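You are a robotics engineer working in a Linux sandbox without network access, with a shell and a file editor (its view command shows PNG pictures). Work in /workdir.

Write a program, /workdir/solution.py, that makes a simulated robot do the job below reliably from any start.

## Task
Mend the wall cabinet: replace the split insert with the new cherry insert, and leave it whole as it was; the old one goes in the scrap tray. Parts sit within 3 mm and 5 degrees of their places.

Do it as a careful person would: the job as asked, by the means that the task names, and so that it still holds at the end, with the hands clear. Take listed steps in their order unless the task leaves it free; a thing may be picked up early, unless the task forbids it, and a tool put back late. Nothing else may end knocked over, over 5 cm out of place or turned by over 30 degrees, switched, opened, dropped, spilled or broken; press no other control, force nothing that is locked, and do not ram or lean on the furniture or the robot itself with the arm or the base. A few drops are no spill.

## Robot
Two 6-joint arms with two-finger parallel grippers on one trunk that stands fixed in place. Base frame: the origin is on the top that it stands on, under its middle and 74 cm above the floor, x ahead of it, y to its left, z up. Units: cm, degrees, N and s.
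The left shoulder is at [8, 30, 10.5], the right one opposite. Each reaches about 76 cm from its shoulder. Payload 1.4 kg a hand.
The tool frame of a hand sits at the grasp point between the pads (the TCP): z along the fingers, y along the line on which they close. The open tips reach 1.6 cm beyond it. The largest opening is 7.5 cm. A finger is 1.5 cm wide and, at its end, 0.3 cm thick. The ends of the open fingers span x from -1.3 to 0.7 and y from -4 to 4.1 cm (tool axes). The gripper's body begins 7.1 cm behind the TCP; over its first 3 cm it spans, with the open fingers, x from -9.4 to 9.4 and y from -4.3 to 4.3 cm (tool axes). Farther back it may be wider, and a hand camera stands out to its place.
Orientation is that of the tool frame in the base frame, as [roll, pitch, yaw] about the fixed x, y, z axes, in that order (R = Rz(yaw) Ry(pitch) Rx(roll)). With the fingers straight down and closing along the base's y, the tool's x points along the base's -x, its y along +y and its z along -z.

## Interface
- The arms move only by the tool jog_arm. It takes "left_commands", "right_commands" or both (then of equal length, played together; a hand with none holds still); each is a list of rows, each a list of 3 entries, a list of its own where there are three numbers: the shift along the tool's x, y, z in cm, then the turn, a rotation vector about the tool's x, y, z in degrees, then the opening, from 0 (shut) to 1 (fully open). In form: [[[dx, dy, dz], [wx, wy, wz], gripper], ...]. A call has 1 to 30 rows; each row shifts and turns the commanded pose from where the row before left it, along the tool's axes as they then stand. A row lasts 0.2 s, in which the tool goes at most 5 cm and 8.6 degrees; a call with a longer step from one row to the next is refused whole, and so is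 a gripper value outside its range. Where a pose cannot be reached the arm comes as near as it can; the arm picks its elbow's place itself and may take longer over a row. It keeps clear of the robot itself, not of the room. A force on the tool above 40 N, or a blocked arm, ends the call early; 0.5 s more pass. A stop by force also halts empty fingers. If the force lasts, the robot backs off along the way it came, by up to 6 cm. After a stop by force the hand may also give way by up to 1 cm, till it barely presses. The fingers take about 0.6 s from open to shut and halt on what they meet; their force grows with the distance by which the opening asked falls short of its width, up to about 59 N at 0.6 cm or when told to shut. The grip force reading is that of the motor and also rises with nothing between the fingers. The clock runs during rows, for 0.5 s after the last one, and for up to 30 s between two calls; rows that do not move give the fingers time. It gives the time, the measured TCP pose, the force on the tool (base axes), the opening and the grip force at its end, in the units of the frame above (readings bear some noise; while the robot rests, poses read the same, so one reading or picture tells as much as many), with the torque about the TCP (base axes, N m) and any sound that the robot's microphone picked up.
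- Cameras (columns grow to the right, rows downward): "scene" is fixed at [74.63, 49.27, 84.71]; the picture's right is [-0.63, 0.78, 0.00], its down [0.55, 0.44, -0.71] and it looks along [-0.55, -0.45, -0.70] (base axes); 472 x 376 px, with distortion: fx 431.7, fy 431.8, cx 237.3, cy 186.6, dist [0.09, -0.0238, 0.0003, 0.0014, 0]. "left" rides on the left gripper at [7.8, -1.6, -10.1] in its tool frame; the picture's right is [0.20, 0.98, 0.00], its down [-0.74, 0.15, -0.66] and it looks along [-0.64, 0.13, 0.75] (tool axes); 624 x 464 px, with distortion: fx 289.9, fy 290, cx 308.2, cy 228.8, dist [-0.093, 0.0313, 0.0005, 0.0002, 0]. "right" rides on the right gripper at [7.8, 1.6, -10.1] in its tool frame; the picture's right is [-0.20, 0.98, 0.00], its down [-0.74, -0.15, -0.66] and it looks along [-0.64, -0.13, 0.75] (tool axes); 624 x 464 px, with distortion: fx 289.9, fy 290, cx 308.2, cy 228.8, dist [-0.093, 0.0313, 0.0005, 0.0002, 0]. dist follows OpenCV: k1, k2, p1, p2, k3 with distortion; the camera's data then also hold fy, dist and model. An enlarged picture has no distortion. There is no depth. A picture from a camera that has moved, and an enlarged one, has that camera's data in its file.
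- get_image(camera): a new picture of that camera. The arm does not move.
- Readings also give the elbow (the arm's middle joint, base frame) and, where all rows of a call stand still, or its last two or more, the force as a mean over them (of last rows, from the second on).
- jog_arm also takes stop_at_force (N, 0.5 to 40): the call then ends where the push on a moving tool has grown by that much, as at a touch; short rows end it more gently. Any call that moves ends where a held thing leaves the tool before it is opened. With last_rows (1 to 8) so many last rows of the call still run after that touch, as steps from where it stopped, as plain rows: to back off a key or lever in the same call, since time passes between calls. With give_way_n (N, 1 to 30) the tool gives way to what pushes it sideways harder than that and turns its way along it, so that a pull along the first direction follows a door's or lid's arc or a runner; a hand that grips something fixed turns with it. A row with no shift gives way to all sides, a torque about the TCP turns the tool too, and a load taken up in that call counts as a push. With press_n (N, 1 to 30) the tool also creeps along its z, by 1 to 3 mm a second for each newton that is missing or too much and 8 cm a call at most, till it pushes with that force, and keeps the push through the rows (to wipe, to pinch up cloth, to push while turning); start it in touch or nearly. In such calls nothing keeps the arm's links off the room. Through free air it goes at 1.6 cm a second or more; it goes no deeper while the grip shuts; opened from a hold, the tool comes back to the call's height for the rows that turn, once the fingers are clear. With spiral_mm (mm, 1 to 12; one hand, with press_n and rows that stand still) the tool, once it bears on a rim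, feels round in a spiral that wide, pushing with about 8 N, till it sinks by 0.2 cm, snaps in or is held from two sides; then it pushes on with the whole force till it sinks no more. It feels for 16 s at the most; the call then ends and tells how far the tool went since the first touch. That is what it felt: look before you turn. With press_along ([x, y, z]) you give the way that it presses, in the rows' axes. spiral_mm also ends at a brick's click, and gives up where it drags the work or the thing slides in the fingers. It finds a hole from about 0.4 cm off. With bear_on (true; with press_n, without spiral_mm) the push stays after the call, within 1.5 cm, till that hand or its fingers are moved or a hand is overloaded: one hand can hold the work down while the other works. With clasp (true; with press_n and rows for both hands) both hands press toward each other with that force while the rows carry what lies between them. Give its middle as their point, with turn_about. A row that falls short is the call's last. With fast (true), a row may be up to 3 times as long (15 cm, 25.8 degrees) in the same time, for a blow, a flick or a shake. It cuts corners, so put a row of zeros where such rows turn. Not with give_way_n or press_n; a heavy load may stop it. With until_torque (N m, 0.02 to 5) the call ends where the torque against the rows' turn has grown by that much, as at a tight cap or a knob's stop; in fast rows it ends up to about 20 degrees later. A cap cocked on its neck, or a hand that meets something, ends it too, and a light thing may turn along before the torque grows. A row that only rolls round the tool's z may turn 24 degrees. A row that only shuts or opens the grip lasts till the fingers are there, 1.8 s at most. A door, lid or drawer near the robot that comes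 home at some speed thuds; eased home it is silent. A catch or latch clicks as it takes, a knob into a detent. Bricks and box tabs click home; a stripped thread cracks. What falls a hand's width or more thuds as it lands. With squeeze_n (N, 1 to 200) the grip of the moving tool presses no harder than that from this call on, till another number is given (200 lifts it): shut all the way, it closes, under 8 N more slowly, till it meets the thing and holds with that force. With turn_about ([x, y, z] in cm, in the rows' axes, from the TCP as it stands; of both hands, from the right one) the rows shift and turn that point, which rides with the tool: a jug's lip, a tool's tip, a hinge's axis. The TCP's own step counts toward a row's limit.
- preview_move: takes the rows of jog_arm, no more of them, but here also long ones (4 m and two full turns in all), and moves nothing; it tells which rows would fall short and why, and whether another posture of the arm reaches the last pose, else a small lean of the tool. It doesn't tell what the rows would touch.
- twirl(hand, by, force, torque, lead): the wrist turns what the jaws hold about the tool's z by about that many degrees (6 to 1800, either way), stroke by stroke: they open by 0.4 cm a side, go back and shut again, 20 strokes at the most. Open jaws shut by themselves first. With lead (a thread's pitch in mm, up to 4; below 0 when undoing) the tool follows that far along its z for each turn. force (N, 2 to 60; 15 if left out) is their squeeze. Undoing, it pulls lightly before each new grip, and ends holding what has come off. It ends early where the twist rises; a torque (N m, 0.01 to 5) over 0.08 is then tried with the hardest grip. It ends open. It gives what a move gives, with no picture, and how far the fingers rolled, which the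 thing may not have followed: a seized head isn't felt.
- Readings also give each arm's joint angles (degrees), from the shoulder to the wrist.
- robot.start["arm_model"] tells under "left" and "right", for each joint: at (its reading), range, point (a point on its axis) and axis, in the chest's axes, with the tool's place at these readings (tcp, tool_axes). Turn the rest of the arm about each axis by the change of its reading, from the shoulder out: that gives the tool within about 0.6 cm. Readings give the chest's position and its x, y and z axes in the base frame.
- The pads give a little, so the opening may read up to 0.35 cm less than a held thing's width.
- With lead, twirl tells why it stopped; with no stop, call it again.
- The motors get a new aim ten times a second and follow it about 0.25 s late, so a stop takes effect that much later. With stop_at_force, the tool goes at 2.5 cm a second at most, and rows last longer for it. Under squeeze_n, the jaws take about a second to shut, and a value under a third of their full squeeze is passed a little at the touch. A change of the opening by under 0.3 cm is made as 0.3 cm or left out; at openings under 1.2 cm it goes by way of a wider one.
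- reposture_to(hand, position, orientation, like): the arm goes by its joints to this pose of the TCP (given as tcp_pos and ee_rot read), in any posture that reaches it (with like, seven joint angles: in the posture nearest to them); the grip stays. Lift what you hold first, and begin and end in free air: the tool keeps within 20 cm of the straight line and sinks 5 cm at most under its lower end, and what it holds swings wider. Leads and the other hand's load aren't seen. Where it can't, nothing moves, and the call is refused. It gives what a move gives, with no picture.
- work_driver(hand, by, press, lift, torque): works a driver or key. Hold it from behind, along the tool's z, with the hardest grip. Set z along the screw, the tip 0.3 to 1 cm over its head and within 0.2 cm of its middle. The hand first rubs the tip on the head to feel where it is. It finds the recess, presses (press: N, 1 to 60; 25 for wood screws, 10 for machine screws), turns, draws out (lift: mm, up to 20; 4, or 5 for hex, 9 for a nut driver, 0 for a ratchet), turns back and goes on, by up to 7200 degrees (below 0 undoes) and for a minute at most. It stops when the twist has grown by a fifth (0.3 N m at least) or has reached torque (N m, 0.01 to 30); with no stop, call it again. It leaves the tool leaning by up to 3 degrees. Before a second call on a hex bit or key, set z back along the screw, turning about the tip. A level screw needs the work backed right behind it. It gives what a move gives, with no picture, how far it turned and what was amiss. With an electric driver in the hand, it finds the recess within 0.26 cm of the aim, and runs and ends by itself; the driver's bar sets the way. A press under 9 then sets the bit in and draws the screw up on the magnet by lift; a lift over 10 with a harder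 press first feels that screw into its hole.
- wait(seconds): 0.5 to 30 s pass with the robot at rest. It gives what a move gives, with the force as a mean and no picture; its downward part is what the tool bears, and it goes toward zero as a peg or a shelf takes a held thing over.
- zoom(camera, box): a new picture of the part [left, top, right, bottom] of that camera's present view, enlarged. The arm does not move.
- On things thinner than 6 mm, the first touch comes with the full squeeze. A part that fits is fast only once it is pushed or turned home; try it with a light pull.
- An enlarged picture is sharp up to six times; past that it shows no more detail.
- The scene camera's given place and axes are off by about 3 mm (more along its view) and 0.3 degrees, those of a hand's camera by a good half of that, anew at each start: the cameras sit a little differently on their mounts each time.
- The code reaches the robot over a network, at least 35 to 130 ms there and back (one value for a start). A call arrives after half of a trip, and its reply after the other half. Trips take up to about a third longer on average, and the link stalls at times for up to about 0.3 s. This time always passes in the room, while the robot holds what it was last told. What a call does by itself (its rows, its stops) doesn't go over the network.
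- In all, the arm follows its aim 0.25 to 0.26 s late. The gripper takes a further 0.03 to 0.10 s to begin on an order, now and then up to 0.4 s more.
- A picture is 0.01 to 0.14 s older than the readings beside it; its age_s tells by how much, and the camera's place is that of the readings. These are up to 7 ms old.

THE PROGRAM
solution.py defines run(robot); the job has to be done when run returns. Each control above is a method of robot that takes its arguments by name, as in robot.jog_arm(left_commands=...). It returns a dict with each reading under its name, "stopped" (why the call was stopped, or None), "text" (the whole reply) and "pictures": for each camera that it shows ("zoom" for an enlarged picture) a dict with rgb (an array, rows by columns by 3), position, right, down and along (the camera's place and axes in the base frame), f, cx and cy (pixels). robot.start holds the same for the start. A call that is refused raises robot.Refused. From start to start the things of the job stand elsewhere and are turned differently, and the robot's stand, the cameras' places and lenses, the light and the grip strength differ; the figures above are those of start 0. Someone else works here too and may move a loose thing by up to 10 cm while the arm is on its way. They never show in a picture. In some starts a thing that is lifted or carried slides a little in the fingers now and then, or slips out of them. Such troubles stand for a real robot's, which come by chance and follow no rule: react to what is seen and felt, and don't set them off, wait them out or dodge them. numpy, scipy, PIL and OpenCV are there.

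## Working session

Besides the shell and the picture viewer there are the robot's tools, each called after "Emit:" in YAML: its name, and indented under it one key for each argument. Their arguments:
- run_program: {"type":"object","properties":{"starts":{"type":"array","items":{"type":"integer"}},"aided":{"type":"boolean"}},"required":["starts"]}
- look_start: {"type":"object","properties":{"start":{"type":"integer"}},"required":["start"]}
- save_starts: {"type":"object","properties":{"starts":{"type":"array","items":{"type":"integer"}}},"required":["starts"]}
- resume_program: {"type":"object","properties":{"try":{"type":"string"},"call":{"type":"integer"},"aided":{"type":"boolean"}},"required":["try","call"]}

Start 0 reads:
t: 0.0
left_tcp_pos: [39.65, 29.63, 11.67]
left_ee_rot: [-179.7, -0.9, 180.0]
left_contact_force: [-0.7, -0.4, -0.9]
left_wrist_torque: [0.02, 0.02, -0.04]
left_finger_gap: 7.49
left_gripper_force: 0.1
left_joint angles: [0.4, 25.1, 0.0, 75.8, 79.9, 89.7, 0.4]
left_elbow: [19.21, 29.89, 34.41]
right_tcp_pos: [39.64, -29.68, 12.21]
right_ee_rot: [179.7, -1.5, 180.0]
right_contact_force: [-0.8, 1.4, -0.7]
right_wrist_torque: [0.02, 0.03, 0.03]
right_finger_gap: 7.49
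right_gripper_force: 0.0
right_joint angles: [0.4, 25.8, 0.0, 73.7, 81.9, 89.7, 0.4]
right_elbow: [19.51, -29.89, 34.29]
chest position: [0.01, 0.01, 10.5]
chest axes: [[1.0, 0.0, 0.0], [0.0, 1.0, 0.0], [0.0, 0.0, 1.0]]
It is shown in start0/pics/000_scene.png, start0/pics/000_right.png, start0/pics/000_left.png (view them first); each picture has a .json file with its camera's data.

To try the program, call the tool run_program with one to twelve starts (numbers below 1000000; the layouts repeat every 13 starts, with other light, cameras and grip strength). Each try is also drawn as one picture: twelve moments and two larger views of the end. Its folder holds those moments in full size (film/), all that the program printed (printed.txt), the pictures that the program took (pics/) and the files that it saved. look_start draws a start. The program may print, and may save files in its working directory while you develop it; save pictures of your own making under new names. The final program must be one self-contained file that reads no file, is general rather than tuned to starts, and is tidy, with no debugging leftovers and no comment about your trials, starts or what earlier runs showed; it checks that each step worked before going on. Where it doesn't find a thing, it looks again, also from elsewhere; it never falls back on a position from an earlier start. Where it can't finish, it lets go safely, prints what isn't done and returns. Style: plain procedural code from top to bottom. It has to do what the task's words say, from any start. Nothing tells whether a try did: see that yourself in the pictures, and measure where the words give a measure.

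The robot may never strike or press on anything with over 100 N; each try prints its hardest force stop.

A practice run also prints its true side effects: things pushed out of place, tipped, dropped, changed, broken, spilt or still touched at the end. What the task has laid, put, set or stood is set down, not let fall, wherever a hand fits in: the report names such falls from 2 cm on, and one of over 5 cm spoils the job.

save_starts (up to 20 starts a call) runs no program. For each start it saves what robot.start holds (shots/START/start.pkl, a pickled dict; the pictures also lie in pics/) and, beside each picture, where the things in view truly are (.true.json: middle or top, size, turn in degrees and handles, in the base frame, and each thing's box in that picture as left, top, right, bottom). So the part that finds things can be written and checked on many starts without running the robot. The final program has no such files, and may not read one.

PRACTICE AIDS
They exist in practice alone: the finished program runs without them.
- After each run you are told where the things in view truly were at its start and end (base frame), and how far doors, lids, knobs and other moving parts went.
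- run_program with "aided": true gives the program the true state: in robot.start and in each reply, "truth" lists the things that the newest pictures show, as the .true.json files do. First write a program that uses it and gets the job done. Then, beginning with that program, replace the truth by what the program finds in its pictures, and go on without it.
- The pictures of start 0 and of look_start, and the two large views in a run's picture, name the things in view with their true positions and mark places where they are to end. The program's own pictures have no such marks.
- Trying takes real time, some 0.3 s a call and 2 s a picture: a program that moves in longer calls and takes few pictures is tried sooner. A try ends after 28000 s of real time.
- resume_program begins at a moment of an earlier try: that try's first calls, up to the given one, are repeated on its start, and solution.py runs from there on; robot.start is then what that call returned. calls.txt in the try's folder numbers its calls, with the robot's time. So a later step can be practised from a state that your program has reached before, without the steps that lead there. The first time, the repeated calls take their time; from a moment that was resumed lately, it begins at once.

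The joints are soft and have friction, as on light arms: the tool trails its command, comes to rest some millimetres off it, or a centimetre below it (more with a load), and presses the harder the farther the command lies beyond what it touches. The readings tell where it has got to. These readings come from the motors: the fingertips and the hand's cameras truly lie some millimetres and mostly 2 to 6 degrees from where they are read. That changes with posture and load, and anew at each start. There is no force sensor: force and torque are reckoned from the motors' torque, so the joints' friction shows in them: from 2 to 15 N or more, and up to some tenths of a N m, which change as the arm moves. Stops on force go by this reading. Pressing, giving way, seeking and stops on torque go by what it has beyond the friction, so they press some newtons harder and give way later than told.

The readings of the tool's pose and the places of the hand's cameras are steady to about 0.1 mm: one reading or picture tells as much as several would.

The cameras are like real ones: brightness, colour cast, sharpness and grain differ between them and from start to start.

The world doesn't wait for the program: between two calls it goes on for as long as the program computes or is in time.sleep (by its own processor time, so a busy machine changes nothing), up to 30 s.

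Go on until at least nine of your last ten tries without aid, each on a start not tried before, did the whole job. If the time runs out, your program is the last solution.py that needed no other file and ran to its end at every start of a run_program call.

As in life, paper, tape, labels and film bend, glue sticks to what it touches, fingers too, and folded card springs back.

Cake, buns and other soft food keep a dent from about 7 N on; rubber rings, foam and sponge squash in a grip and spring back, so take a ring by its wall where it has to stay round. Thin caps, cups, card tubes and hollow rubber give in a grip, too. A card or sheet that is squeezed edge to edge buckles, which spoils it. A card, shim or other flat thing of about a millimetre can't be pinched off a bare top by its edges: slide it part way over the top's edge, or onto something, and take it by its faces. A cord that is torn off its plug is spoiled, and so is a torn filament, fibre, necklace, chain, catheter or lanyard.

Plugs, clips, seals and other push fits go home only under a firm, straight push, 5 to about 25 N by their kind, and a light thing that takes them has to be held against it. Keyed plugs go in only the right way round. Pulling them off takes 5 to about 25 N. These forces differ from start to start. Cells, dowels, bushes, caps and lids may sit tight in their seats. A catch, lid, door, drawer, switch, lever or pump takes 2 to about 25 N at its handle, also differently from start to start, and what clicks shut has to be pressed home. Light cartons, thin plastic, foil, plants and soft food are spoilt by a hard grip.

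```bash
cd /workdir; ls -laR . | head -50; cat start0/pics/*.json; nproc; free -g; python3 -c "import cv2, scipy, numpy; print(cv2.__version__, scipy.__version__, numpy.__version__)"
```

```text
.:
total 16
drwxr-xr-x  4 agent agent 4096 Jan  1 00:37 .
drwxr-xr-x 22 root  root  4096 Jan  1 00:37 ..
drwxr-xr-x  2 agent agent 4096 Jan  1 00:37 pics
drwxr-xr-x  3 agent agent 4096 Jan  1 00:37 start0

./pics:
total 8
drwxr-xr-x 2 agent agent 4096 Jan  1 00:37 .
drwxr-xr-x 4 agent agent 4096 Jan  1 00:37 ..

./start0:
total 12
drwxr-xr-x 3 agent agent 4096 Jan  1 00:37 .
drwxr-xr-x 4 agent agent 4096 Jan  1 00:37 ..
drwxr-xr-x 2 agent agent 4096 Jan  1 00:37 pics

./start0/pics:
total 1112
drwxr-xr-x 2 agent agent   4096 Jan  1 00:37 .
drwxr-xr-x 3 agent agent   4096 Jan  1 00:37 ..
-rw-r--r-- 1 agent agent    272 Jan  1  1970 000_left.json
-rw-r--r-- 1 agent agent 398727 Jan  1  1970 000_left.png
-rw-r--r-- 1 agent agent    272 Jan  1  1970 000_right.json
-rw-r--r-- 1 agent agent 415578 Jan  1  1970 000_right.png
-rw-r--r-- 1 agent agent    268 Jan  1  1970 000_scene.json
-rw-r--r-- 1 agent agent 298980 Jan  1  1970 000_scene.png
{"position": [32.03, 28.22, 21.91], "right": [-0.2032, 0.9791, -0.0005], "down": [0.7487, 0.1557, 0.6444], "along": [0.631, 0.1306, -0.7647], "f": 289.9, "cx": 308.2, "cy": 228.8, "fy": 290.0, "dist": [-0.093, 0.0313, 0.0005, 0.0002, 0], "model": "radial", "age_s": 0.038}{"position": [32.09, -28.01, 22.54], "right": [0.2023, 0.9793, 0.0006], "down": [0.756, -0.1565, 0.6356], "along": [0.6225, -0.1281, -0.772], "f": 289.9, "cx": 308.2, "cy": 228.8, "fy": 290.0, "dist": [-0.093, 0.0313, 0.0005, 0.0002, 0], "model": "radial", "age_s": 0.018}{"position": [74.63, 49.27, 84.71], "right": [-0.6277, 0.7784, 0.0], "down": [0.5482, 0.4421, -0.71], "along": [-0.5527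, -0.4457, -0.7042], "f": 431.7, "cx": 237.3, "cy": 186.6, "fy": 431.8, "dist": [0.09, -0.0238, 0.0003, 0.0014, 0], "model": "radial", "age_s": 0.05}2
               total        used        free      shared  buff/cache   available
Mem:               3           0           3           0           0           3
Swap:              0           0           0
4.12.0 1.16.1 2.3.5
```

View /workdir/start0/pics/000_scene.png

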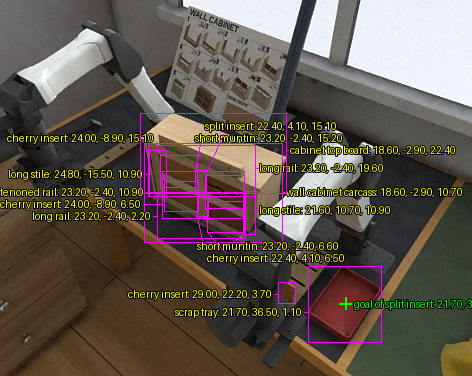

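View /workdir/start0/pics/000_right.png

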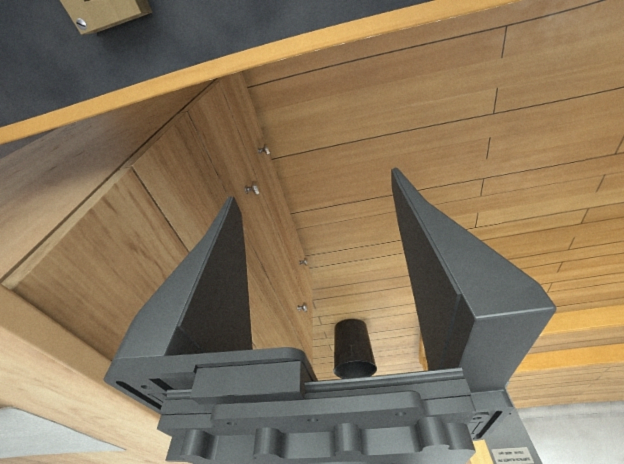

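View /workdir/start0/pics/000_left.png

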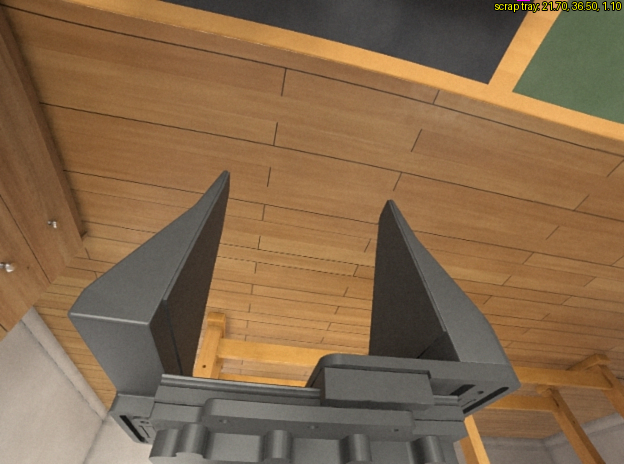

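Emit:
save_starts:
  starts: [0,1,2,3,4,5,6,7,8,9,10,11,12]

```text
shots/0: start.pkl, pics/000_scene.true.json, pics/000_right.true.json, pics/000_left.true.json
shots/1: start.pkl, pics/000_scene.true.json, pics/000_right.true.json, pics/000_left.true.json
shots/2: start.pkl, pics/000_scene.true.json, pics/000_right.true.json, pics/000_left.true.json
shots/3: start.pkl, pics/000_scene.true.json, pics/000_right.true.json, pics/000_left.true.json
shots/4: start.pkl, pics/000_scene.true.json, pics/000_right.true.json, pics/000_left.true.json
shots/5: start.pkl, pics/000_scene.true.json, pics/000_right.true.json, pics/000_left.true.json
shots/6: start.pkl, pics/000_scene.true.json, pics/000_right.true.json, pics/000_left.true.json
shots/7: start.pkl, pics/000_scene.true.json, pics/000_right.true.json, pics/000_left.true.json
shots/8: start.pkl, pics/000_scene.true.json, pics/000_right.true.json, pics/000_left.true.json
shots/9: start.pkl, pics/000_scene.true.json, pics/000_right.true.json, pics/000_left.true.json
shots/10: start.pkl, pics/000_scene.true.json, pics/000_right.true.json, pics/000_left.true.json
shots/11: start.pkl, pics/000_scene.true.json, pics/000_right.true.json, pics/000_left.true.json
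shots/12: start.pkl, pics/000_scene.true.json, pics/000_right.true.json, pics/000_left.true.json
```

```bash
cd /workdir; ls -R shots | head -40; cat shots/0/pics/*scene*.true.json
```

```text
shots:
0
1
10
11
12
2
3
4
5
6
7
8
9

shots/0:
pics
start.pkl

shots/0/pics:
000_left.json
000_left.png
000_left.true.json
000_right.json
000_right.png
000_right.true.json
000_scene.json
000_scene.png
000_scene.true.json

shots/1:
pics
start.pkl

shots/1/pics:
000_left.json
000_left.png
000_left.true.json
000_right.json
000_right.png
{"time_s": 0.0, "things": [{"name": "wall cabinet carcass", "centre": [18.6, -2.9, 10.7], "size": [32.0, 12.0, 21.3], "yaw": 97.0, "tilt": 0, "foot_top_z": [0.0, 21.3], "box": [144, 143, 282, 242]}, {"name": "long rail", "centre": [23.2, -2.4, 2.2], "size": [29.2, 1.2, 3.0], "yaw": 97.0, "tilt": 0, "foot_top_z": [0.7, 3.7], "box": [157, 192, 245, 238]}, {"name": "long rail", "centre": [23.2, -2.4, 19.6], "size": [29.2, 1.2, 3.0], "yaw": 97.0, "tilt": 180, "foot_top_z": [18.1, 21.1], "box": [148, 145, 255, 196]}, {"name": "tenoned rail", "centre": [23.2, -2.4, 10.9], "size": [24.7, 1.2, 2.8], "yaw": 97.0, "tilt": 0, "foot_top_z": [9.5, 12.3], "box": [162, 171, 244, 218]}, {"name": "long stile", "centre": [24.8, -15.5, 10.9], "size": [2.8, 1.2, 16.6], "yaw": -83.0, "tilt": 0, "foot_top_z": [2.6, 19.2], "box": [149, 150, 166, 196]}, {"name": "short muntin", "centre": [23.2, -2.4, 6.6], "size": [2.6, 1.2, 8.0], "yaw": 97.0, "tilt": 0, "foot_top_z": [2.6, 10.6], "box": [197, 196, 208, 216]}, {"name": "long stile", "centre": [21.6, 10.7, 10.9], "size": [2.8, 1.2, 16.6], "yaw": 97.0, "tilt": 0, "foot_top_z": [2.6, 19.2], "box": [243, 191, 255, 234]}, {"name": "short muntin", "centre": [23.2, -2.4, 15.2], "size": [2.6, 1.2, 8.0], "yaw": 97.0, "tilt": 0, "foot_top_z":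 [11.2, 19.2], "box": [195, 170, 206, 192]}, {"name": "cherry insert", "centre": [24.0, -8.9, 6.5], "size": [11.5, 0.4, 6.9], "yaw": 97.0, "tilt": 0, "foot_top_z": [3.1, 10.0], "box": [164, 181, 198, 211]}, {"name": "cherry insert", "centre": [22.4, 4.1, 6.5], "size": [11.5, 0.4, 6.9], "yaw": 97.0, "tilt": 0, "foot_top_z": [3.1, 10.0], "box": [207, 201, 244, 232]}, {"name": "cherry insert", "centre": [24.0, -8.9, 15.1], "size": [11.5, 0.4, 6.9], "yaw": 97.0, "tilt": 0, "foot_top_z": [11.7, 18.6], "box": [160, 155, 197, 187]}, {"name": "cherry insert", "centre": [29.0, 22.2, 3.7], "size": [11.5, 0.4, 6.9], "yaw": 90.0, "tilt": 0, "foot_top_z": [0.3, 7.2], "box": [278, 282, 295, 303]}, {"name": "cabinet top board", "centre": [18.6, -2.9, 22.4], "size": [32.0, 12.0, 3.8], "yaw": 97.0, "tilt": 0, "foot_top_z": [20.5, 24.3], "box": [140, 113, 286, 193]}, {"name": "split insert", "centre": [22.4, 4.1, 15.1], "size": [11.5, 0.4, 6.9], "yaw": 97.0, "tilt": 0, "foot_top_z": [11.7, 18.6], "box": [205, 175, 244, 208]}, {"name": "scrap tray", "top": [21.7, 36.5, 0.4], "size": [8.9, 14.4], "yaw": 90.0}, {"name": "scrap tray", "centre": [21.7, 36.5, 1.1], "size": [9.5, 15.0, 2.2], "yaw": 90.0, "tilt": 0, "foot_top_z": [0.0, 2.2], "box": [308, 266, 381, 342]}]}
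```

```bash
cd /workdir; cat > /tmp/t.py <<'E'
import json,pickle
for s in range(13):
    print('---',s)
    d=json.load(open(f'shots/{s}/pics/000_scene.true.json'))
    for t in d['things']:
        print('  ',t['name'],t.get('centre',t.get('top')),t['size'],t['yaw'],t.get('tilt'),t.get('foot_top_z'), {k:v for k,v in t.items() if k not in('name','centre','top','size','yaw','tilt','foot_top_z','box')} or '')
p=pickle.load(open('shots/0/start.pkl','rb'))
for k,v in p.items():
    if k!='pictures': print(k,v)
for k,v in p['pictures'].items(): print(k,{a:(b if a!='rgb' else b.shape) for a,b in v.items()})
E
python3 /tmp/t.py
```

```text
--- 0
   wall cabinet carcass [18.6, -2.9, 10.7] [32.0, 12.0, 21.3] 97.0 0 [0.0, 21.3] 
   long rail [23.2, -2.4, 2.2] [29.2, 1.2, 3.0] 97.0 0 [0.7, 3.7] 
   long rail [23.2, -2.4, 19.6] [29.2, 1.2, 3.0] 97.0 180 [18.1, 21.1] 
   tenoned rail [23.2, -2.4, 10.9] [24.7, 1.2, 2.8] 97.0 0 [9.5, 12.3] 
   long stile [24.8, -15.5, 10.9] [2.8, 1.2, 16.6] -83.0 0 [2.6, 19.2] 
   short muntin [23.2, -2.4, 6.6] [2.6, 1.2, 8.0] 97.0 0 [2.6, 10.6] 
   long stile [21.6, 10.7, 10.9] [2.8, 1.2, 16.6] 97.0 0 [2.6, 19.2] 
   short muntin [23.2, -2.4, 15.2] [2.6, 1.2, 8.0] 97.0 0 [11.2, 19.2] 
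   cherry insert [24.0, -8.9, 6.5] [11.5, 0.4, 6.9] 97.0 0 [3.1, 10.0] 
   cherry insert [22.4, 4.1, 6.5] [11.5, 0.4, 6.9] 97.0 0 [3.1, 10.0] 
   cherry insert [24.0, -8.9, 15.1] [11.5, 0.4, 6.9] 97.0 0 [11.7, 18.6] 
   cherry insert [29.0, 22.2, 3.7] [11.5, 0.4, 6.9] 90.0 0 [0.3, 7.2] 
   cabinet top board [18.6, -2.9, 22.4] [32.0, 12.0, 3.8] 97.0 0 [20.5, 24.3] 
   split insert [22.4, 4.1, 15.1] [11.5, 0.4, 6.9] 97.0 0 [11.7, 18.6] 
   scrap tray [21.7, 36.5, 0.4] [8.9, 14.4] 90.0 None None 
   scrap tray [21.7, 36.5, 1.1] [9.5, 15.0, 2.2] 90.0 0 [0.0, 2.2] 
--- 1
   wall cabinet carcass [16.2, -1.0, 10.7] [32.0, 12.0, 21.3] 83.0 0 [0.0, 21.3] 
   long rail [20.8, -1.6, 2.2] [29.2, 1.2, 3.0] 83.0 0 [0.7, 3.7] 
   long rail [20.8, -1.6, 19.6] [29.2, 1.2, 3.0] 83.0 180 [18.1, 21.1] 
   tenoned rail [20.8, -1.6, 10.9] [24.7, 1.2, 2.8] 83.0 0 [9.5, 12.3] 
   long stile [19.2, -14.7, 10.9] [2.8, 1.2, 16.6] -97.0 0 [2.6, 19.2] 
   short muntin [20.8, -1.6, 6.6] [2.6, 1.2, 8.0] 83.0 0 [2.6, 10.6] 
   long stile [22.4, 11.5, 10.9] [2.8, 1.2, 16.6] 83.0 0 [2.6, 19.2] 
   short muntin [20.8, -1.6, 15.2] [2.6, 1.2, 8.0] 83.0 0 [11.2, 19.2] 
   cherry insert [20.0, -8.1, 6.5] [11.5, 0.4, 6.9] 83.0 0 [3.1, 10.0] 
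   cherry insert [21.6, 4.9, 6.5] [11.5, 0.4, 6.9] 83.0 0 [3.1, 10.0] 
   cherry insert [20.0, -8.1, 15.1] [11.5, 0.4, 6.9] 83.0 0 [11.7, 18.6] 
   cherry insert [29.0, 27.2, 3.7] [11.5, 0.4, 6.9] 90.0 0 [0.3, 7.2] 
   cabinet top board [16.2, -1.0, 22.4] [32.0, 12.0, 3.8] 83.0 0 [20.5, 24.3] 
   split insert [21.6, 4.9, 15.1] [11.5, 0.4, 6.9] 83.0 0 [11.7, 18.6] 
   scrap tray [21.7, 41.5, 0.4] [8.9, 14.4] 90.0 None None 
   scrap tray [21.7, 41.5, 1.1] [9.5, 15.0, 2.2] 90.0 0 [0.0, 2.2] 
--- 2
   wall cabinet carcass [20.1, -3.5, 10.7] [32.0, 12.0, 21.3] 92.0 0 [0.0, 21.3] 
   long rail [24.7, -3.4, 2.2] [29.2, 1.2, 3.0] 92.0 0 [0.7, 3.7] 
   long rail [24.7, -3.4, 19.6] [29.2, 1.2, 3.0] 92.0 180 [18.1, 21.1] 
   tenoned rail [24.7, -3.4, 10.9] [24.7, 1.2, 2.8] 92.0 0 [9.5, 12.3] 
   long stile [25.1, -16.6, 10.9] [2.8, 1.2, 16.6] -88.0 0 [2.6, 19.2] 
   short muntin [24.7, -3.4, 6.6] [2.6, 1.2, 8.0] 92.0 0 [2.6, 10.6] 
   long stile [24.3, 9.8, 10.9] [2.8, 1.2, 16.6] 92.0 0 [2.6, 19.2] 
   short muntin [24.7, -3.4, 15.2] [2.6, 1.2, 8.0] 92.0 0 [11.2, 19.2] 
   cherry insert [24.9, -9.9, 6.5] [11.5, 0.4, 6.9] 92.0 0 [3.1, 10.0] 
   cherry insert [24.5, 3.2, 6.5] [11.5, 0.4, 6.9] 92.0 0 [3.1, 10.0] 
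   cherry insert [24.9, -9.9, 15.1] [11.5, 0.4, 6.9] 92.0 0 [11.7, 18.6] 
   cherry insert [29.0, 22.2, 3.7] [11.5, 0.4, 6.9] 90.0 0 [0.3, 7.2] 
   cabinet top board [20.1, -3.5, 22.4] [32.0, 12.0, 3.8] 92.0 0 [20.5, 24.3] 
   split insert [24.5, 3.2, 15.1] [11.5, 0.4, 6.9] 92.0 0 [11.7, 18.6] 
   scrap tray [21.7, 36.5, 0.4] [8.9, 14.4] 90.0 None None 
   scrap tray [21.7, 36.5, 1.1] [9.5, 15.0, 2.2] 90.0 0 [0.0, 2.2] 
--- 3
   wall cabinet carcass [17.7, -3.8, 10.7] [32.0, 12.0, 21.3] 81.0 0 [0.0, 21.3] 
   long rail [22.2, -4.5, 2.2] [29.2, 1.2, 3.0] 81.0 0 [0.7, 3.7] 
   long rail [22.2, -4.5, 19.6] [29.2, 1.2, 3.0] 81.0 180 [18.1, 21.1] 
   tenoned rail [22.2, -4.5, 10.9] [24.7, 1.2, 2.8] 81.0 0 [9.5, 12.3] 
   long stile [20.2, -17.6, 10.9] [2.8, 1.2, 16.6] -99.0 0 [2.6, 19.2] 
   short muntin [22.2, -4.5, 6.6] [2.6, 1.2, 8.0] 81.0 0 [2.6, 10.6] 
   long stile [24.2, 8.5, 10.9] [2.8, 1.2, 16.6] 81.0 0 [2.6, 19.2] 
   short muntin [22.2, -4.5, 15.2] [2.6, 1.2, 8.0] 81.0 0 [11.2, 19.2] 
   cherry insert [21.2, -11.0, 6.5] [11.5, 0.4, 6.9] 81.0 0 [3.1, 10.0] 
   cherry insert [23.2, 2.0, 6.5] [11.5, 0.4, 6.9] 81.0 0 [3.1, 10.0] 
   cherry insert [21.2, -11.0, 15.1] [11.5, 0.4, 6.9] 81.0 0 [11.7, 18.6] 
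   cherry insert [29.0, 27.2, 3.7] [11.5, 0.4, 6.9] 90.0 0 [0.3, 7.2] 
   cabinet top board [17.7, -3.8, 22.4] [32.0, 12.0, 3.8] 81.0 0 [20.5, 24.3] 
   split insert [23.2, 2.0, 15.1] [11.5, 0.4, 6.9] 81.0 0 [11.7, 18.6] 
   scrap tray [21.7, 41.5, 0.4] [8.9, 14.4] 90.0 None None 
   scrap tray [21.7, 41.5, 1.1] [9.5, 15.0, 2.2] 90.0 0 [0.0, 2.2] 
--- 4
   wall cabinet carcass [17.6, -2.0, 10.7] [32.0, 12.0, 21.3] 86.0 0 [0.0, 21.3] 
   long rail [22.2, -2.4, 2.2] [29.2, 1.2, 3.0] 86.0 0 [0.7, 3.7] 
   long rail [22.2, -2.4, 19.6] [29.2, 1.2, 3.0] 86.0 180 [18.1, 21.1] 
   tenoned rail [22.2, -2.4, 10.9] [24.7, 1.2, 2.8] 86.0 0 [9.5, 12.3] 
   long stile [21.3, -15.5, 10.9] [2.8, 1.2, 16.6] -94.0 0 [2.6, 19.2] 
   short muntin [22.2, -2.4, 6.6] [2.6, 1.2, 8.0] 86.0 0 [2.6, 10.6] 
   long stile [23.1, 10.8, 10.9] [2.8, 1.2, 16.6] 86.0 0 [2.6, 19.2] 
   short muntin [22.2, -2.4, 15.2] [2.6, 1.2, 8.0] 86.0 0 [11.2, 19.2] 
   cherry insert [21.7, -8.9, 6.5] [11.5, 0.4, 6.9] 86.0 0 [3.1, 10.0] 
   cherry insert [22.7, 4.2, 6.5] [11.5, 0.4, 6.9] 86.0 0 [3.1, 10.0] 
   cherry insert [21.7, -8.9, 15.1] [11.5, 0.4, 6.9] 86.0 0 [11.7, 18.6] 
   cherry insert [34.0, 27.2, 3.7] [11.5, 0.4, 6.9] 90.0 0 [0.3, 7.2] 
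   cabinet top board [17.6, -2.0, 22.4] [32.0, 12.0, 3.8] 86.0 0 [20.5, 24.3] 
   split insert [22.7, 4.2, 15.1] [11.5, 0.4, 6.9] 86.0 0 [11.7, 18.6] 
   scrap tray [26.7, 41.5, 0.4] [8.9, 14.4] 90.0 None None 
   scrap tray [26.7, 41.5, 1.1] [9.5, 15.0, 2.2] 90.0 0 [0.0, 2.2] 
--- 5
   wall cabinet carcass [17.3, 0.6, 10.7] [32.0, 12.0, 21.3] 102.0 0 [0.0, 21.3] 
   long rail [21.8, 1.6, 2.2] [29.2, 1.2, 3.0] 102.0 0 [0.7, 3.7] 
   long rail [21.8, 1.6, 19.6] [29.2, 1.2, 3.0] 102.0 180 [18.1, 21.1] 
   tenoned rail [21.8, 1.6, 10.9] [24.7, 1.2, 2.8] 102.0 0 [9.5, 12.3] 
   short muntin [21.8, 1.6, 6.6] [2.6, 1.2, 8.0] 102.0 0 [2.6, 10.6] 
   long stile [19.1, 14.5, 10.9] [2.8, 1.2, 16.6] 102.0 0 [2.6, 19.2] 
   short muntin [21.8, 1.6, 15.2] [2.6, 1.2, 8.0] 102.0 0 [11.2, 19.2] 
   cherry insert [23.1, -4.8, 6.5] [11.5, 0.4, 6.9] 102.0 0 [3.1, 10.0] 
   cherry insert [20.4, 8.0, 6.5] [11.5, 0.4, 6.9] 102.0 0 [3.1, 10.0] 
   cherry insert [23.1, -4.8, 15.1] [11.5, 0.4, 6.9] 102.0 0 [11.7, 18.6] 
   cherry insert [34.0, 27.2, 3.7] [11.5, 0.4, 6.9] 90.0 0 [0.3, 7.2] 
   cabinet top board [17.3, 0.6, 22.4] [32.0, 12.0, 3.8] 102.0 0 [20.5, 24.3] 
   split insert [20.4, 8.0, 15.1] [11.5, 0.4, 6.9] 102.0 0 [11.7, 18.6] 
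   scrap tray [26.7, 41.5, 0.4] [8.9, 14.4] 90.0 None None 
   scrap tray [26.7, 41.5, 1.1] [9.5, 15.0, 2.2] 90.0 0 [0.0, 2.2] Traceback (most recent call last):
  File "/tmp/t.py", line 6, in <module>
    print('  ',t['name'],t.get('centre',t.get('top')),t['size'],t['yaw'],t.get('tilt'),t.get('foot_top_z'), {k:v for k,v in t.items() if k not in('name','centre','top','size','yaw','tilt','foot_top_z','box')} or '')
                                                      ~^^^^^^^^
KeyError: 'size'
```

```bash
cd /workdir; mkdir -p v; cat > /tmp/m.py <<'E'
import pickle,cv2,numpy as np
ims=[]
for s in range(13):
    p=pickle.load(open(f'shots/{s}/start.pkl','rb'))
    im=p['pictures']['scene']['rgb'][:,:,::-1].copy()
    print(im.shape)
    if s==0: cv2.imwrite('v/s0.png',cv2.resize(im,None,fx=3,fy=3,interpolation=cv2.INTER_CUBIC))
    im=cv2.resize(im,(472,376))
    cv2.putText(im,str(s),(5,25),0,0.9,(0,255,255),2)
    ims.append(im)
cv2.imwrite('v/all.png',np.vstack([np.hstack(ims[1+4*i:5+4*i]) for i in range(3)]))
E
python3 /tmp/m.py
```

```text
(376, 472, 3)
(376, 472, 3)
(376, 472, 3)
(376, 472, 3)
(376, 472, 3)
(376, 472, 3)
(376, 472, 3)
(376, 472, 3)
(376, 472, 3)
(376, 472, 3)
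(376, 472, 3)
(376, 472, 3)
(376, 472, 3)
```

View /workdir/v/s0.png

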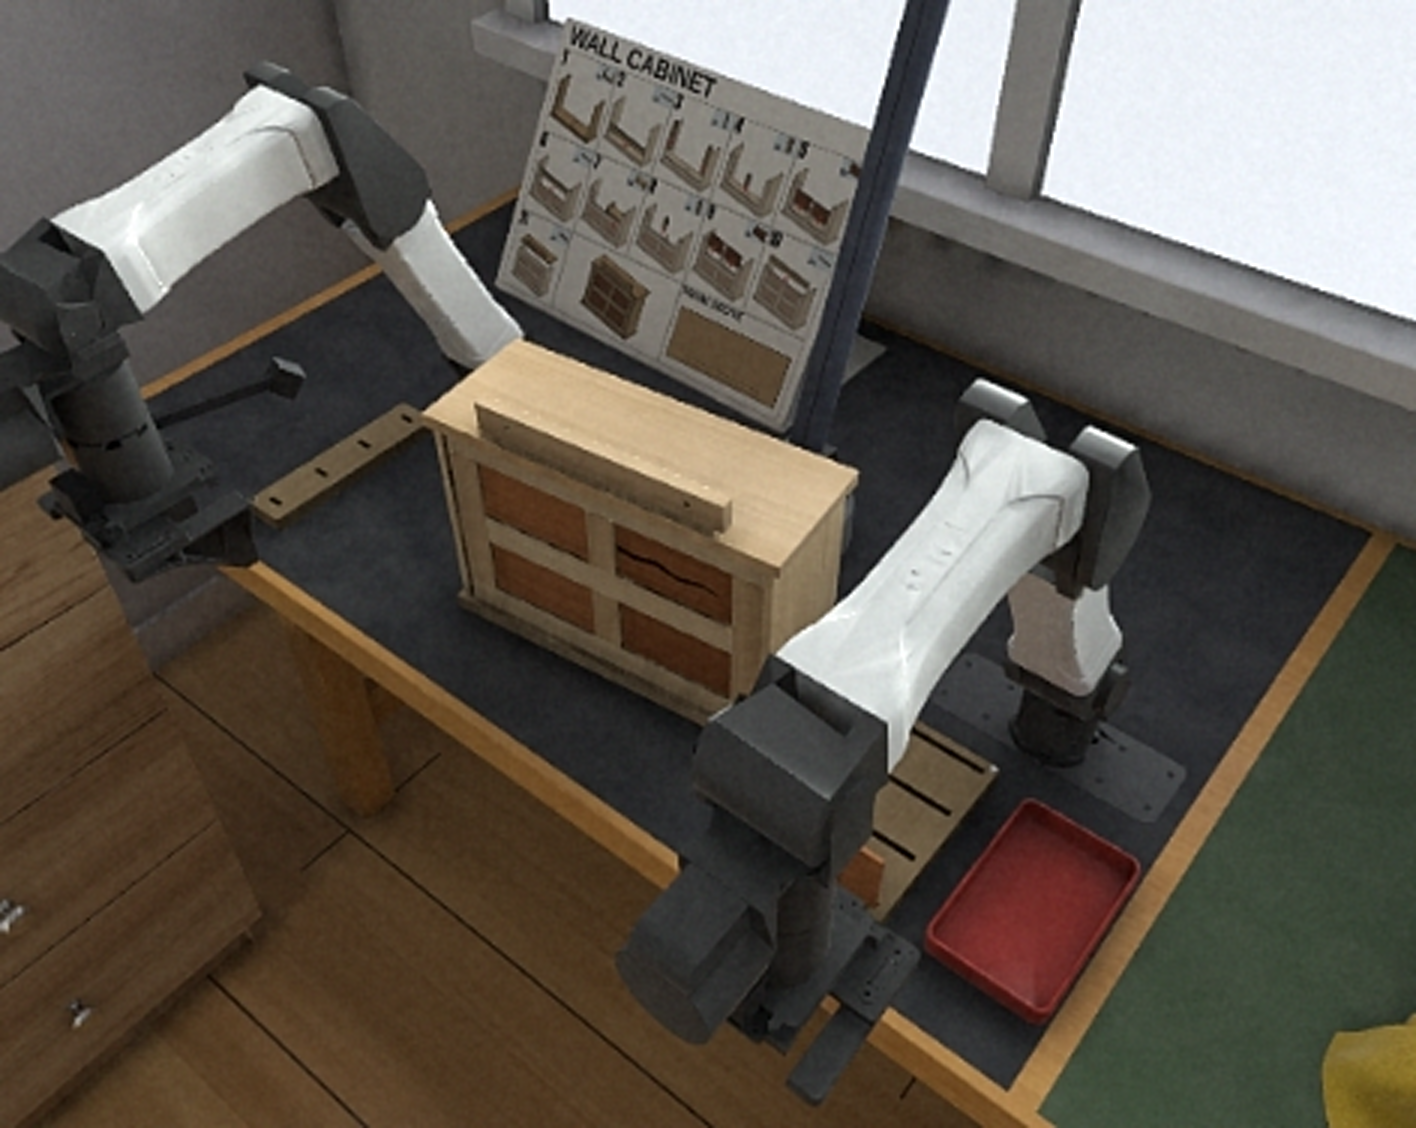

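View /workdir/v/all.png

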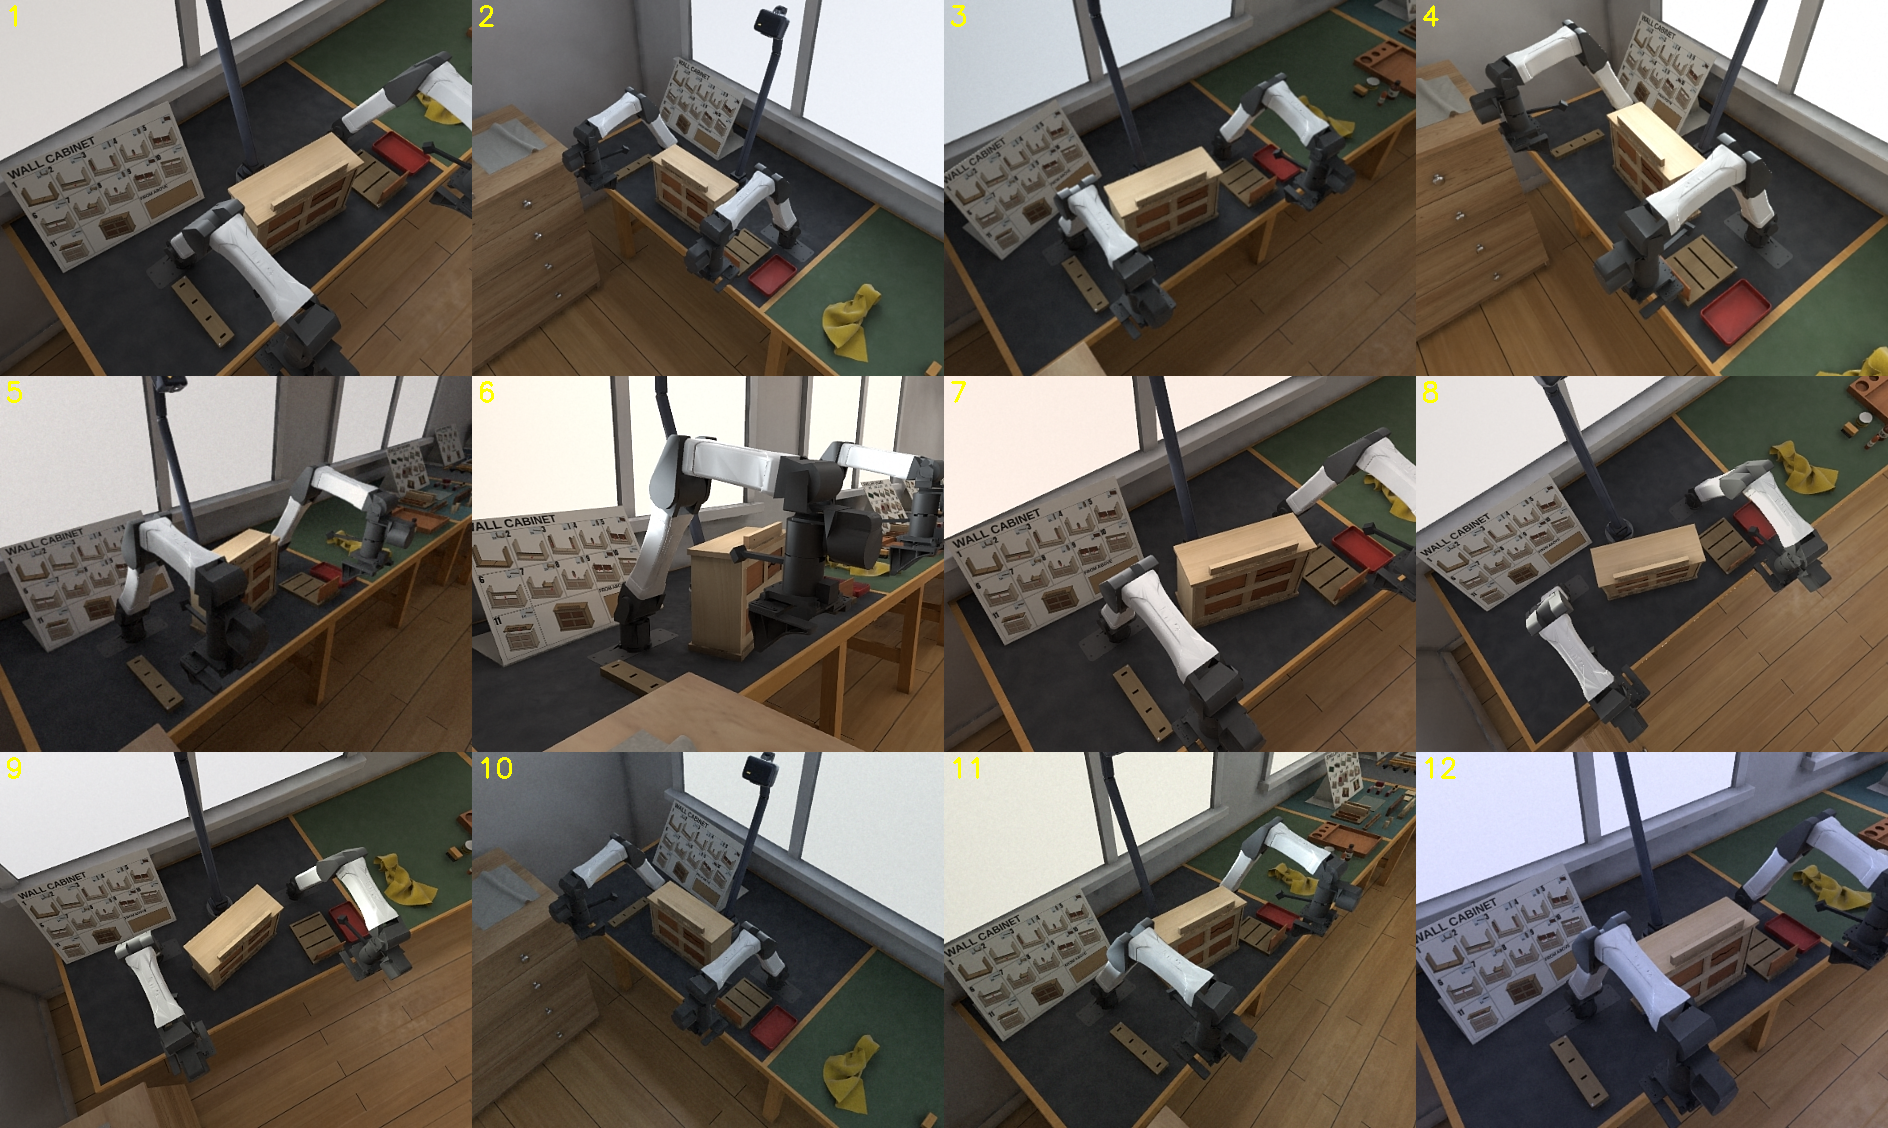

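```bash
cd /workdir; cat > /tmp/t.py <<'E'
import json,pickle
for s in range(13):
    d=json.load(open(f'shots/{s}/pics/000_scene.true.json'))
    c=json.load(open(f'shots/{s}/pics/000_scene.json'))
    print('---',s,c['position'],c['f'])
    for t in d['things']:
        if t['name'] in('wall cabinet carcass','split insert','scrap tray') or (t['name']=='cherry insert' and t['centre'][2]<4) or 'size' not in t:
          print('  ',t['name'],t.get('centre',t.get('top')),t.get('size'),t.get('yaw'), {k:v for k,v in t.items() if k not in('name','centre','top','size','yaw','tilt','foot_top_z','box')} or '')
p=pickle.load(open('shots/0/start.pkl','rb'))
for k,v in p.items():
    if k!='pictures': print(k,v)
for k,v in p['pictures'].items(): print(k,{a:(b if a!='rgb' else b.shape) for a,b in v.items()})
E
python3 /tmp/t.py
```

```text
--- 0 [74.63, 49.27, 84.71] 431.7
   wall cabinet carcass [18.6, -2.9, 10.7] [32.0, 12.0, 21.3] 97.0 
   cherry insert [29.0, 22.2, 3.7] [11.5, 0.4, 6.9] 90.0 
   split insert [22.4, 4.1, 15.1] [11.5, 0.4, 6.9] 97.0 
   scrap tray [21.7, 36.5, 0.4] [8.9, 14.4] 90.0 
   scrap tray [21.7, 36.5, 1.1] [9.5, 15.0, 2.2] 90.0 
--- 1 [53.05, -50.99, 103.42] 423.2
   wall cabinet carcass [16.2, -1.0, 10.7] [32.0, 12.0, 21.3] 83.0 
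   cherry insert [29.0, 27.2, 3.7] [11.5, 0.4, 6.9] 90.0 
   split insert [21.6, 4.9, 15.1] [11.5, 0.4, 6.9] 83.0 
   scrap tray [21.7, 41.5, 0.4] [8.9, 14.4] 90.0 
   scrap tray [21.7, 41.5, 1.1] [9.5, 15.0, 2.2] 90.0 
--- 2 [108.34, 94.31, 137.83] 497.9
   wall cabinet carcass [20.1, -3.5, 10.7] [32.0, 12.0, 21.3] 92.0 
   cherry insert [29.0, 22.2, 3.7] [11.5, 0.4, 6.9] 90.0 
   split insert [24.5, 3.2, 15.1] [11.5, 0.4, 6.9] 92.0 
   scrap tray [21.7, 36.5, 0.4] [8.9, 14.4] 90.0 
   scrap tray [21.7, 36.5, 1.1] [9.5, 15.0, 2.2] 90.0 
--- 3 [86.93, -51.43, 121.98] 459.2
   wall cabinet carcass [17.7, -3.8, 10.7] [32.0, 12.0, 21.3] 81.0 
   cherry insert [29.0, 27.2, 3.7] [11.5, 0.4, 6.9] 90.0 
   split insert [23.2, 2.0, 15.1] [11.5, 0.4, 6.9] 81.0 
   scrap tray [21.7, 41.5, 0.4] [8.9, 14.4] 90.0 
   scrap tray [21.7, 41.5, 1.1] [9.5, 15.0, 2.2] 90.0 
--- 4 [66.6, 62.12, 88.54] 377.7
   wall cabinet carcass [17.6, -2.0, 10.7] [32.0, 12.0, 21.3] 86.0 
   cherry insert [34.0, 27.2, 3.7] [11.5, 0.4, 6.9] 90.0 
   split insert [22.7, 4.2, 15.1] [11.5, 0.4, 6.9] 86.0 
   scrap tray [26.7, 41.5, 0.4] [8.9, 14.4] 90.0 
   scrap tray [26.7, 41.5, 1.1] [9.5, 15.0, 2.2] 90.0 
--- 5 [83.78, -62.09, 68.05] 342.9
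   wall cabinet carcass [17.3, 0.6, 10.7] [32.0, 12.0, 21.3] 102.0 
   cherry insert [34.0, 27.2, 3.7] [11.5, 0.4, 6.9] 90.0 
   split insert [20.4, 8.0, 15.1] [11.5, 0.4, 6.9] 102.0 
   scrap tray [26.7, 41.5, 0.4] [8.9, 14.4] 90.0 
   scrap tray [26.7, 41.5, 1.1] [9.5, 15.0, 2.2] 90.0 
   cotton rag [62.0, -68.5, 14.3] None None {'corners': [[74.5, -81.4, 14.2], [74.4, -55.6, 14.1], [50.3, -55.8, 14.2], [49.8, -81.3, 14.1]], 'top_z': 16.1, 'own_corners': [[74.4, -55.6, 14.1], [50.3, -55.8, 14.2], [49.8, -81.3, 14.1], [74.5, -81.4, 14.2]], 'lies_open': 0.96}
--- 6 [72.83, -83.39, 38.86] 422.3
   wall cabinet carcass [17.8, -7.3, 10.7] [32.0, 12.0, 21.3] 104.0 
   cherry insert [29.0, 22.2, 3.7] [11.5, 0.4, 6.9] 90.0 
   split insert [20.6, 0.2, 15.1] [11.5, 0.4, 6.9] 104.0 
   scrap tray [21.7, 36.5, 1.1] [9.5, 15.0, 2.2] 90.0 
   duster [15.0, 63.9, 1.9] None None {'corners': [[29.6, 66.6, 1.5], [24.8, 75.0, 0.1], [2.1, 61.6, 2.0], [3.6, 60.3, 0.1]], 'top_z': 6.3, 'own_corners': [[3.6, 60.3, 0.1], [13.1, 63.7, 0.1], [24.8, 75.0, 0.1], [16.6, 56.1, 0.1]], 'lies_open': 0.27}
--- 7 [60.09, -48.88, 103.27] 435.5
   wall cabinet carcass [16.4, 2.3, 10.7] [32.0, 12.0, 21.3] 73.0 
   cherry insert [34.0, 27.2, 3.7] [11.5, 0.4, 6.9] 90.0 
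   split insert [22.7, 7.2, 15.1] [11.5, 0.4, 6.9] 73.0 
   scrap tray [26.7, 41.5, 0.4] [8.9, 14.4] 90.0 
   scrap tray [26.7, 41.5, 1.1] [9.5, 15.0, 2.2] 90.0 
--- 8 [43.08, -17.44, 117.62] 340.6
   wall cabinet carcass [17.7, -0.5, 10.7] [32.0, 12.0, 21.3] 67.0 
   cherry insert [34.0, 27.2, 3.7] [11.5, 0.4, 6.9] 90.0 
   split insert [24.5, 3.7, 15.1] [11.5, 0.4, 6.9] 67.0 
   scrap tray [26.7, 41.5, 0.4] [8.9, 14.4] 90.0 
   scrap tray [26.7, 41.5, 1.1] [9.5, 15.0, 2.2] 90.0 
   cotton rag [62.0, -68.5, 14.3] None None {'corners': [[74.5, -81.4, 14.2], [74.4, -55.6, 14.1], [50.3, -55.8, 14.2], [49.8, -81.3, 14.1]], 'top_z': 16.1, 'own_corners': [[74.4, -55.6, 14.1], [50.3, -55.8, 14.2], [49.8, -81.3, 14.1], [74.5, -81.4, 14.2]], 'lies_open': 0.96}
--- 9 [56.88, -20.81, 117.0] 331.9
   wall cabinet carcass [17.5, -2.2, 10.7] [32.0, 12.0, 21.3] 107.0 
   cherry insert [34.0, 27.2, 3.7] [11.5, 0.4, 6.9] 90.0 
   split insert [19.9, 5.4, 15.1] [11.5, 0.4, 6.9] 107.0 
   scrap tray [26.7, 41.5, 0.4] [8.9, 14.4] 90.0 
   scrap tray [26.7, 41.5, 1.1] [9.5, 15.0, 2.2] 90.0 
   cotton rag [62.0, -68.5, 14.3] None None {'corners': [[74.5, -81.4, 14.2], [74.4, -55.6, 14.1], [50.3, -55.8, 14.2], [49.8, -81.3, 14.1]], 'top_z': 16.1, 'own_corners': [[74.4, -55.6, 14.1], [50.3, -55.8, 14.2], [49.8, -81.3, 14.1], [74.5, -81.4, 14.2]], 'lies_open': 0.96}
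--- 10 [99.0, 83.53, 152.52] 497.9
   wall cabinet carcass [15.9, -4.3, 10.7] [32.0, 12.0, 21.3] 91.0 
   cherry insert [29.0, 27.2, 3.7] [11.5, 0.4, 6.9] 90.0 
   split insert [20.3, 2.4, 15.1] [11.5, 0.4, 6.9] 91.0 
   scrap tray [21.7, 41.5, 0.4] [8.9, 14.4] 90.0 
   scrap tray [21.7, 41.5, 1.1] [9.5, 15.0, 2.2] 90.0 
--- 11 [67.53, -64.64, 91.24] 343.8
   wall cabinet carcass [15.8, 2.7, 10.7] [32.0, 12.0, 21.3] 79.0 
   cherry insert [34.0, 27.2, 3.7] [11.5, 0.4, 6.9] 90.0 
   split insert [21.6, 8.2, 15.1] [11.5, 0.4, 6.9] 79.0 
   scrap tray [26.7, 41.5, 0.4] [8.9, 14.4] 90.0 
   scrap tray [26.7, 41.5, 1.1] [9.5, 15.0, 2.2] 90.0 
--- 12 [68.74, -55.64, 90.15] 408.1
   wall cabinet carcass [18.3, -3.2, 10.7] [32.0, 12.0, 21.3] 88.0 
   cherry insert [29.0, 22.2, 3.7] [11.5, 0.4, 6.9] 90.0 
   split insert [23.1, 3.2, 15.1] [11.5, 0.4, 6.9] 88.0 
   scrap tray [21.7, 36.5, 0.4] [8.9, 14.4] 90.0 
   scrap tray [21.7, 36.5, 1.1] [9.5, 15.0, 2.2] 90.0 
   duster [15.0, 63.9, 1.9] None None {'corners': [[29.6, 66.6, 1.5], [24.8, 75.0, 0.1], [2.1, 61.6, 2.0], [3.6, 60.3, 0.1]], 'top_z': 6.3, 'own_corners': [[3.6, 60.3, 0.1], [13.1, 63.7, 0.1], [24.8, 75.0, 0.1], [16.6, 56.1, 0.1]], 'lies_open': 0.27}
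stopped None
text t: 0.0
left_tcp_pos: [39.65, 29.63, 11.67]
left_ee_rot: [-179.7, -0.9, 180.0]
left_contact_force: [-0.7, -0.4, -0.9]
left_wrist_torque: [0.02, 0.02, -0.04]
left_finger_gap: 7.49
left_gripper_force: 0.1
left_joint angles: [0.4, 25.1, 0.0, 75.8, 79.9, 89.7, 0.4]
left_elbow: [19.21, 29.89, 34.41]
right_tcp_pos: [39.64, -29.68, 12.21]
right_ee_rot: [179.7, -1.5, 180.0]
right_contact_force: [-0.8, 1.4, -0.7]
right_wrist_torque: [0.02, 0.03, 0.03]
right_finger_gap: 7.49
right_gripper_force: 0.0
right_joint angles: [0.4, 25.8, 0.0, 73.7, 81.9, 89.7, 0.4]
right_elbow: [19.51, -29.89, 34.29]
chest position: [0.01, 0.01, 10.5]
chest axes: [[1.0, 0.0, 0.0], [0.0, 1.0, 0.0], [0.0, 0.0, 1.0]]
t 0.0
left_tcp_pos [39.65, 29.63, 11.67]
left_ee_rot [-179.7, -0.9, 180.0]
left_contact_force [-0.7, -0.4, -0.9]
left_wrist_torque [0.02, 0.02, -0.04]
left_finger_gap 7.49
left_gripper_force 0.1
left_joint angles [0.4, 25.1, 0.0, 75.8, 79.9, 89.7, 0.4]
left_elbow [19.21, 29.89, 34.41]
right_tcp_pos [39.64, -29.68, 12.21]
right_ee_rot [179.7, -1.5, 180.0]
right_contact_force [-0.8, 1.4, -0.7]
right_wrist_torque [0.02, 0.03, 0.03]
right_finger_gap 7.49
right_gripper_force 0.0
right_joint angles [0.4, 25.8, 0.0, 73.7, 81.9, 89.7, 0.4]
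right_elbow [19.51, -29.89, 34.29]
chest position [0.01, 0.01, 10.5]
chest axes [[1.0, 0.0, 0.0], [0.0, 1.0, 0.0], [0.0, 0.0, 1.0]]
arm_model {'left': {'at': [0.43, 25.14, 0.0, 75.82, 79.89, 89.71, 0.38], 'range': [[-148.0, 173.0], [-88.0, 118.0], [0.0, 0.0], [2.0, 175.0], [-88.0, 88.0], [2.0, 178.0], [-118.0, 118.0]], 'point': [[6.0, 30.0, -4.09], [8.0, 29.98, 0.0], [8.0, 29.98, 0.0], [19.22, 29.9, 23.9], [44.41, 29.71, 25.13], [48.25, 29.69, 17.68], [44.25, 29.7, 14.2]], 'axis': [[0.0, 0.0, -1.0], [0.0074, 1.0, 0.0], [0.0, 0.0, 0.0], [0.0074, 1.0, 0.0], [0.0074, 1.0, 0.0], [0.9999, -0.0074, -0.0149], [0.015, 0.0049, 0.9999]], 'slides': [False, False, False, False, False, False, False], 'tcp': [39.65, 29.64, 1.17], 'tool_axes': [[-0.9999, 0.0008, 0.015], [0.0007, 1.0, -0.0049], [-0.015, -0.0049, -0.9999]]}, 'right': {'at': [0.37, 25.85, 0.0, 73.71, 81.94, 89.69, 0.39], 'range': [[-148.0, 173.0], [-88.0, 118.0], [0.0, 0.0], [2.0, 175.0], [-88.0, 88.0], [2.0, 178.0], [-118.0, 118.0]], 'point': [[6.0, -30.0, -4.09], [8.0, -29.98, 0.0], [8.0, -29.98, 0.0], [19.51, -29.91, 23.76], [44.67, -29.74, 25.61], [48.42, -29.72, 18.11], [44.38, -29.73, 14.68]], 'axis': [[0.0, 0.0, 1.0], [-0.0065, 1.0, 0.0], [0.0, 0.0, 0.0], [-0.0065, 1.0, 0.0], [-0.0065, 1.0, 0.0], [-0.9996, -0.0065, 0.0261], [-0.0261, 0.0052, -0.9996]], 'slides': [False, False, False, False, False, False, False], 'tcp': [39.64, -29.66, 1.7], 'tool_axes': [[-0.9997, 0.0002, 0.0261], [0.0003, 1.0, 0.0052], [-0.0261, 0.0052, -0.9996]]}}
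scene {'position': array([74.63, 49.27, 84.71]), 'right': array([-0.6277,  0.7784,  0.    ]), 'down': array([ 0.5482,  0.4421, -0.71  ]), 'along': array([-0.5527, -0.4457, -0.7042]), 'f': 431.7, 'cx': 237.3, 'cy': 186.6, 'fy': 431.8, 'dist': array([ 0.09  , -0.0238,  0.0003,  0.0014,  0.    ]), 'model': 'radial', 'age_s': 0.05, 'rgb': (376, 472, 3)}
right {'position': array([ 32.09, -28.01,  22.54]), 'right': array([2.023e-01, 9.793e-01, 6.000e-04]), 'down': array([ 0.756 , -0.1565,  0.6356]), 'along': array([ 0.6225, -0.1281, -0.772 ]), 'f': 289.9, 'cx': 308.2, 'cy': 228.8, 'fy': 290.0, 'dist': array([-0.093 ,  0.0313,  0.0005,  0.0002,  0.    ]), 'model': 'radial', 'age_s': 0.018, 'rgb': (464, 624, 3)}
left {'position': array([32.03, 28.22, 21.91]), 'right': array([-2.032e-01,  9.791e-01, -5.000e-04]), 'down': array([0.7487, 0.1557, 0.6444]), 'along': array([ 0.631 ,  0.1306, -0.7647]), 'f': 289.9, 'cx': 308.2, 'cy': 228.8, 'fy': 290.0, 'dist': array([-0.093 ,  0.0313,  0.0005,  0.0002,  0.    ]), 'model': 'radial', 'age_s': 0.038, 'rgb': (464, 624, 3)}
```

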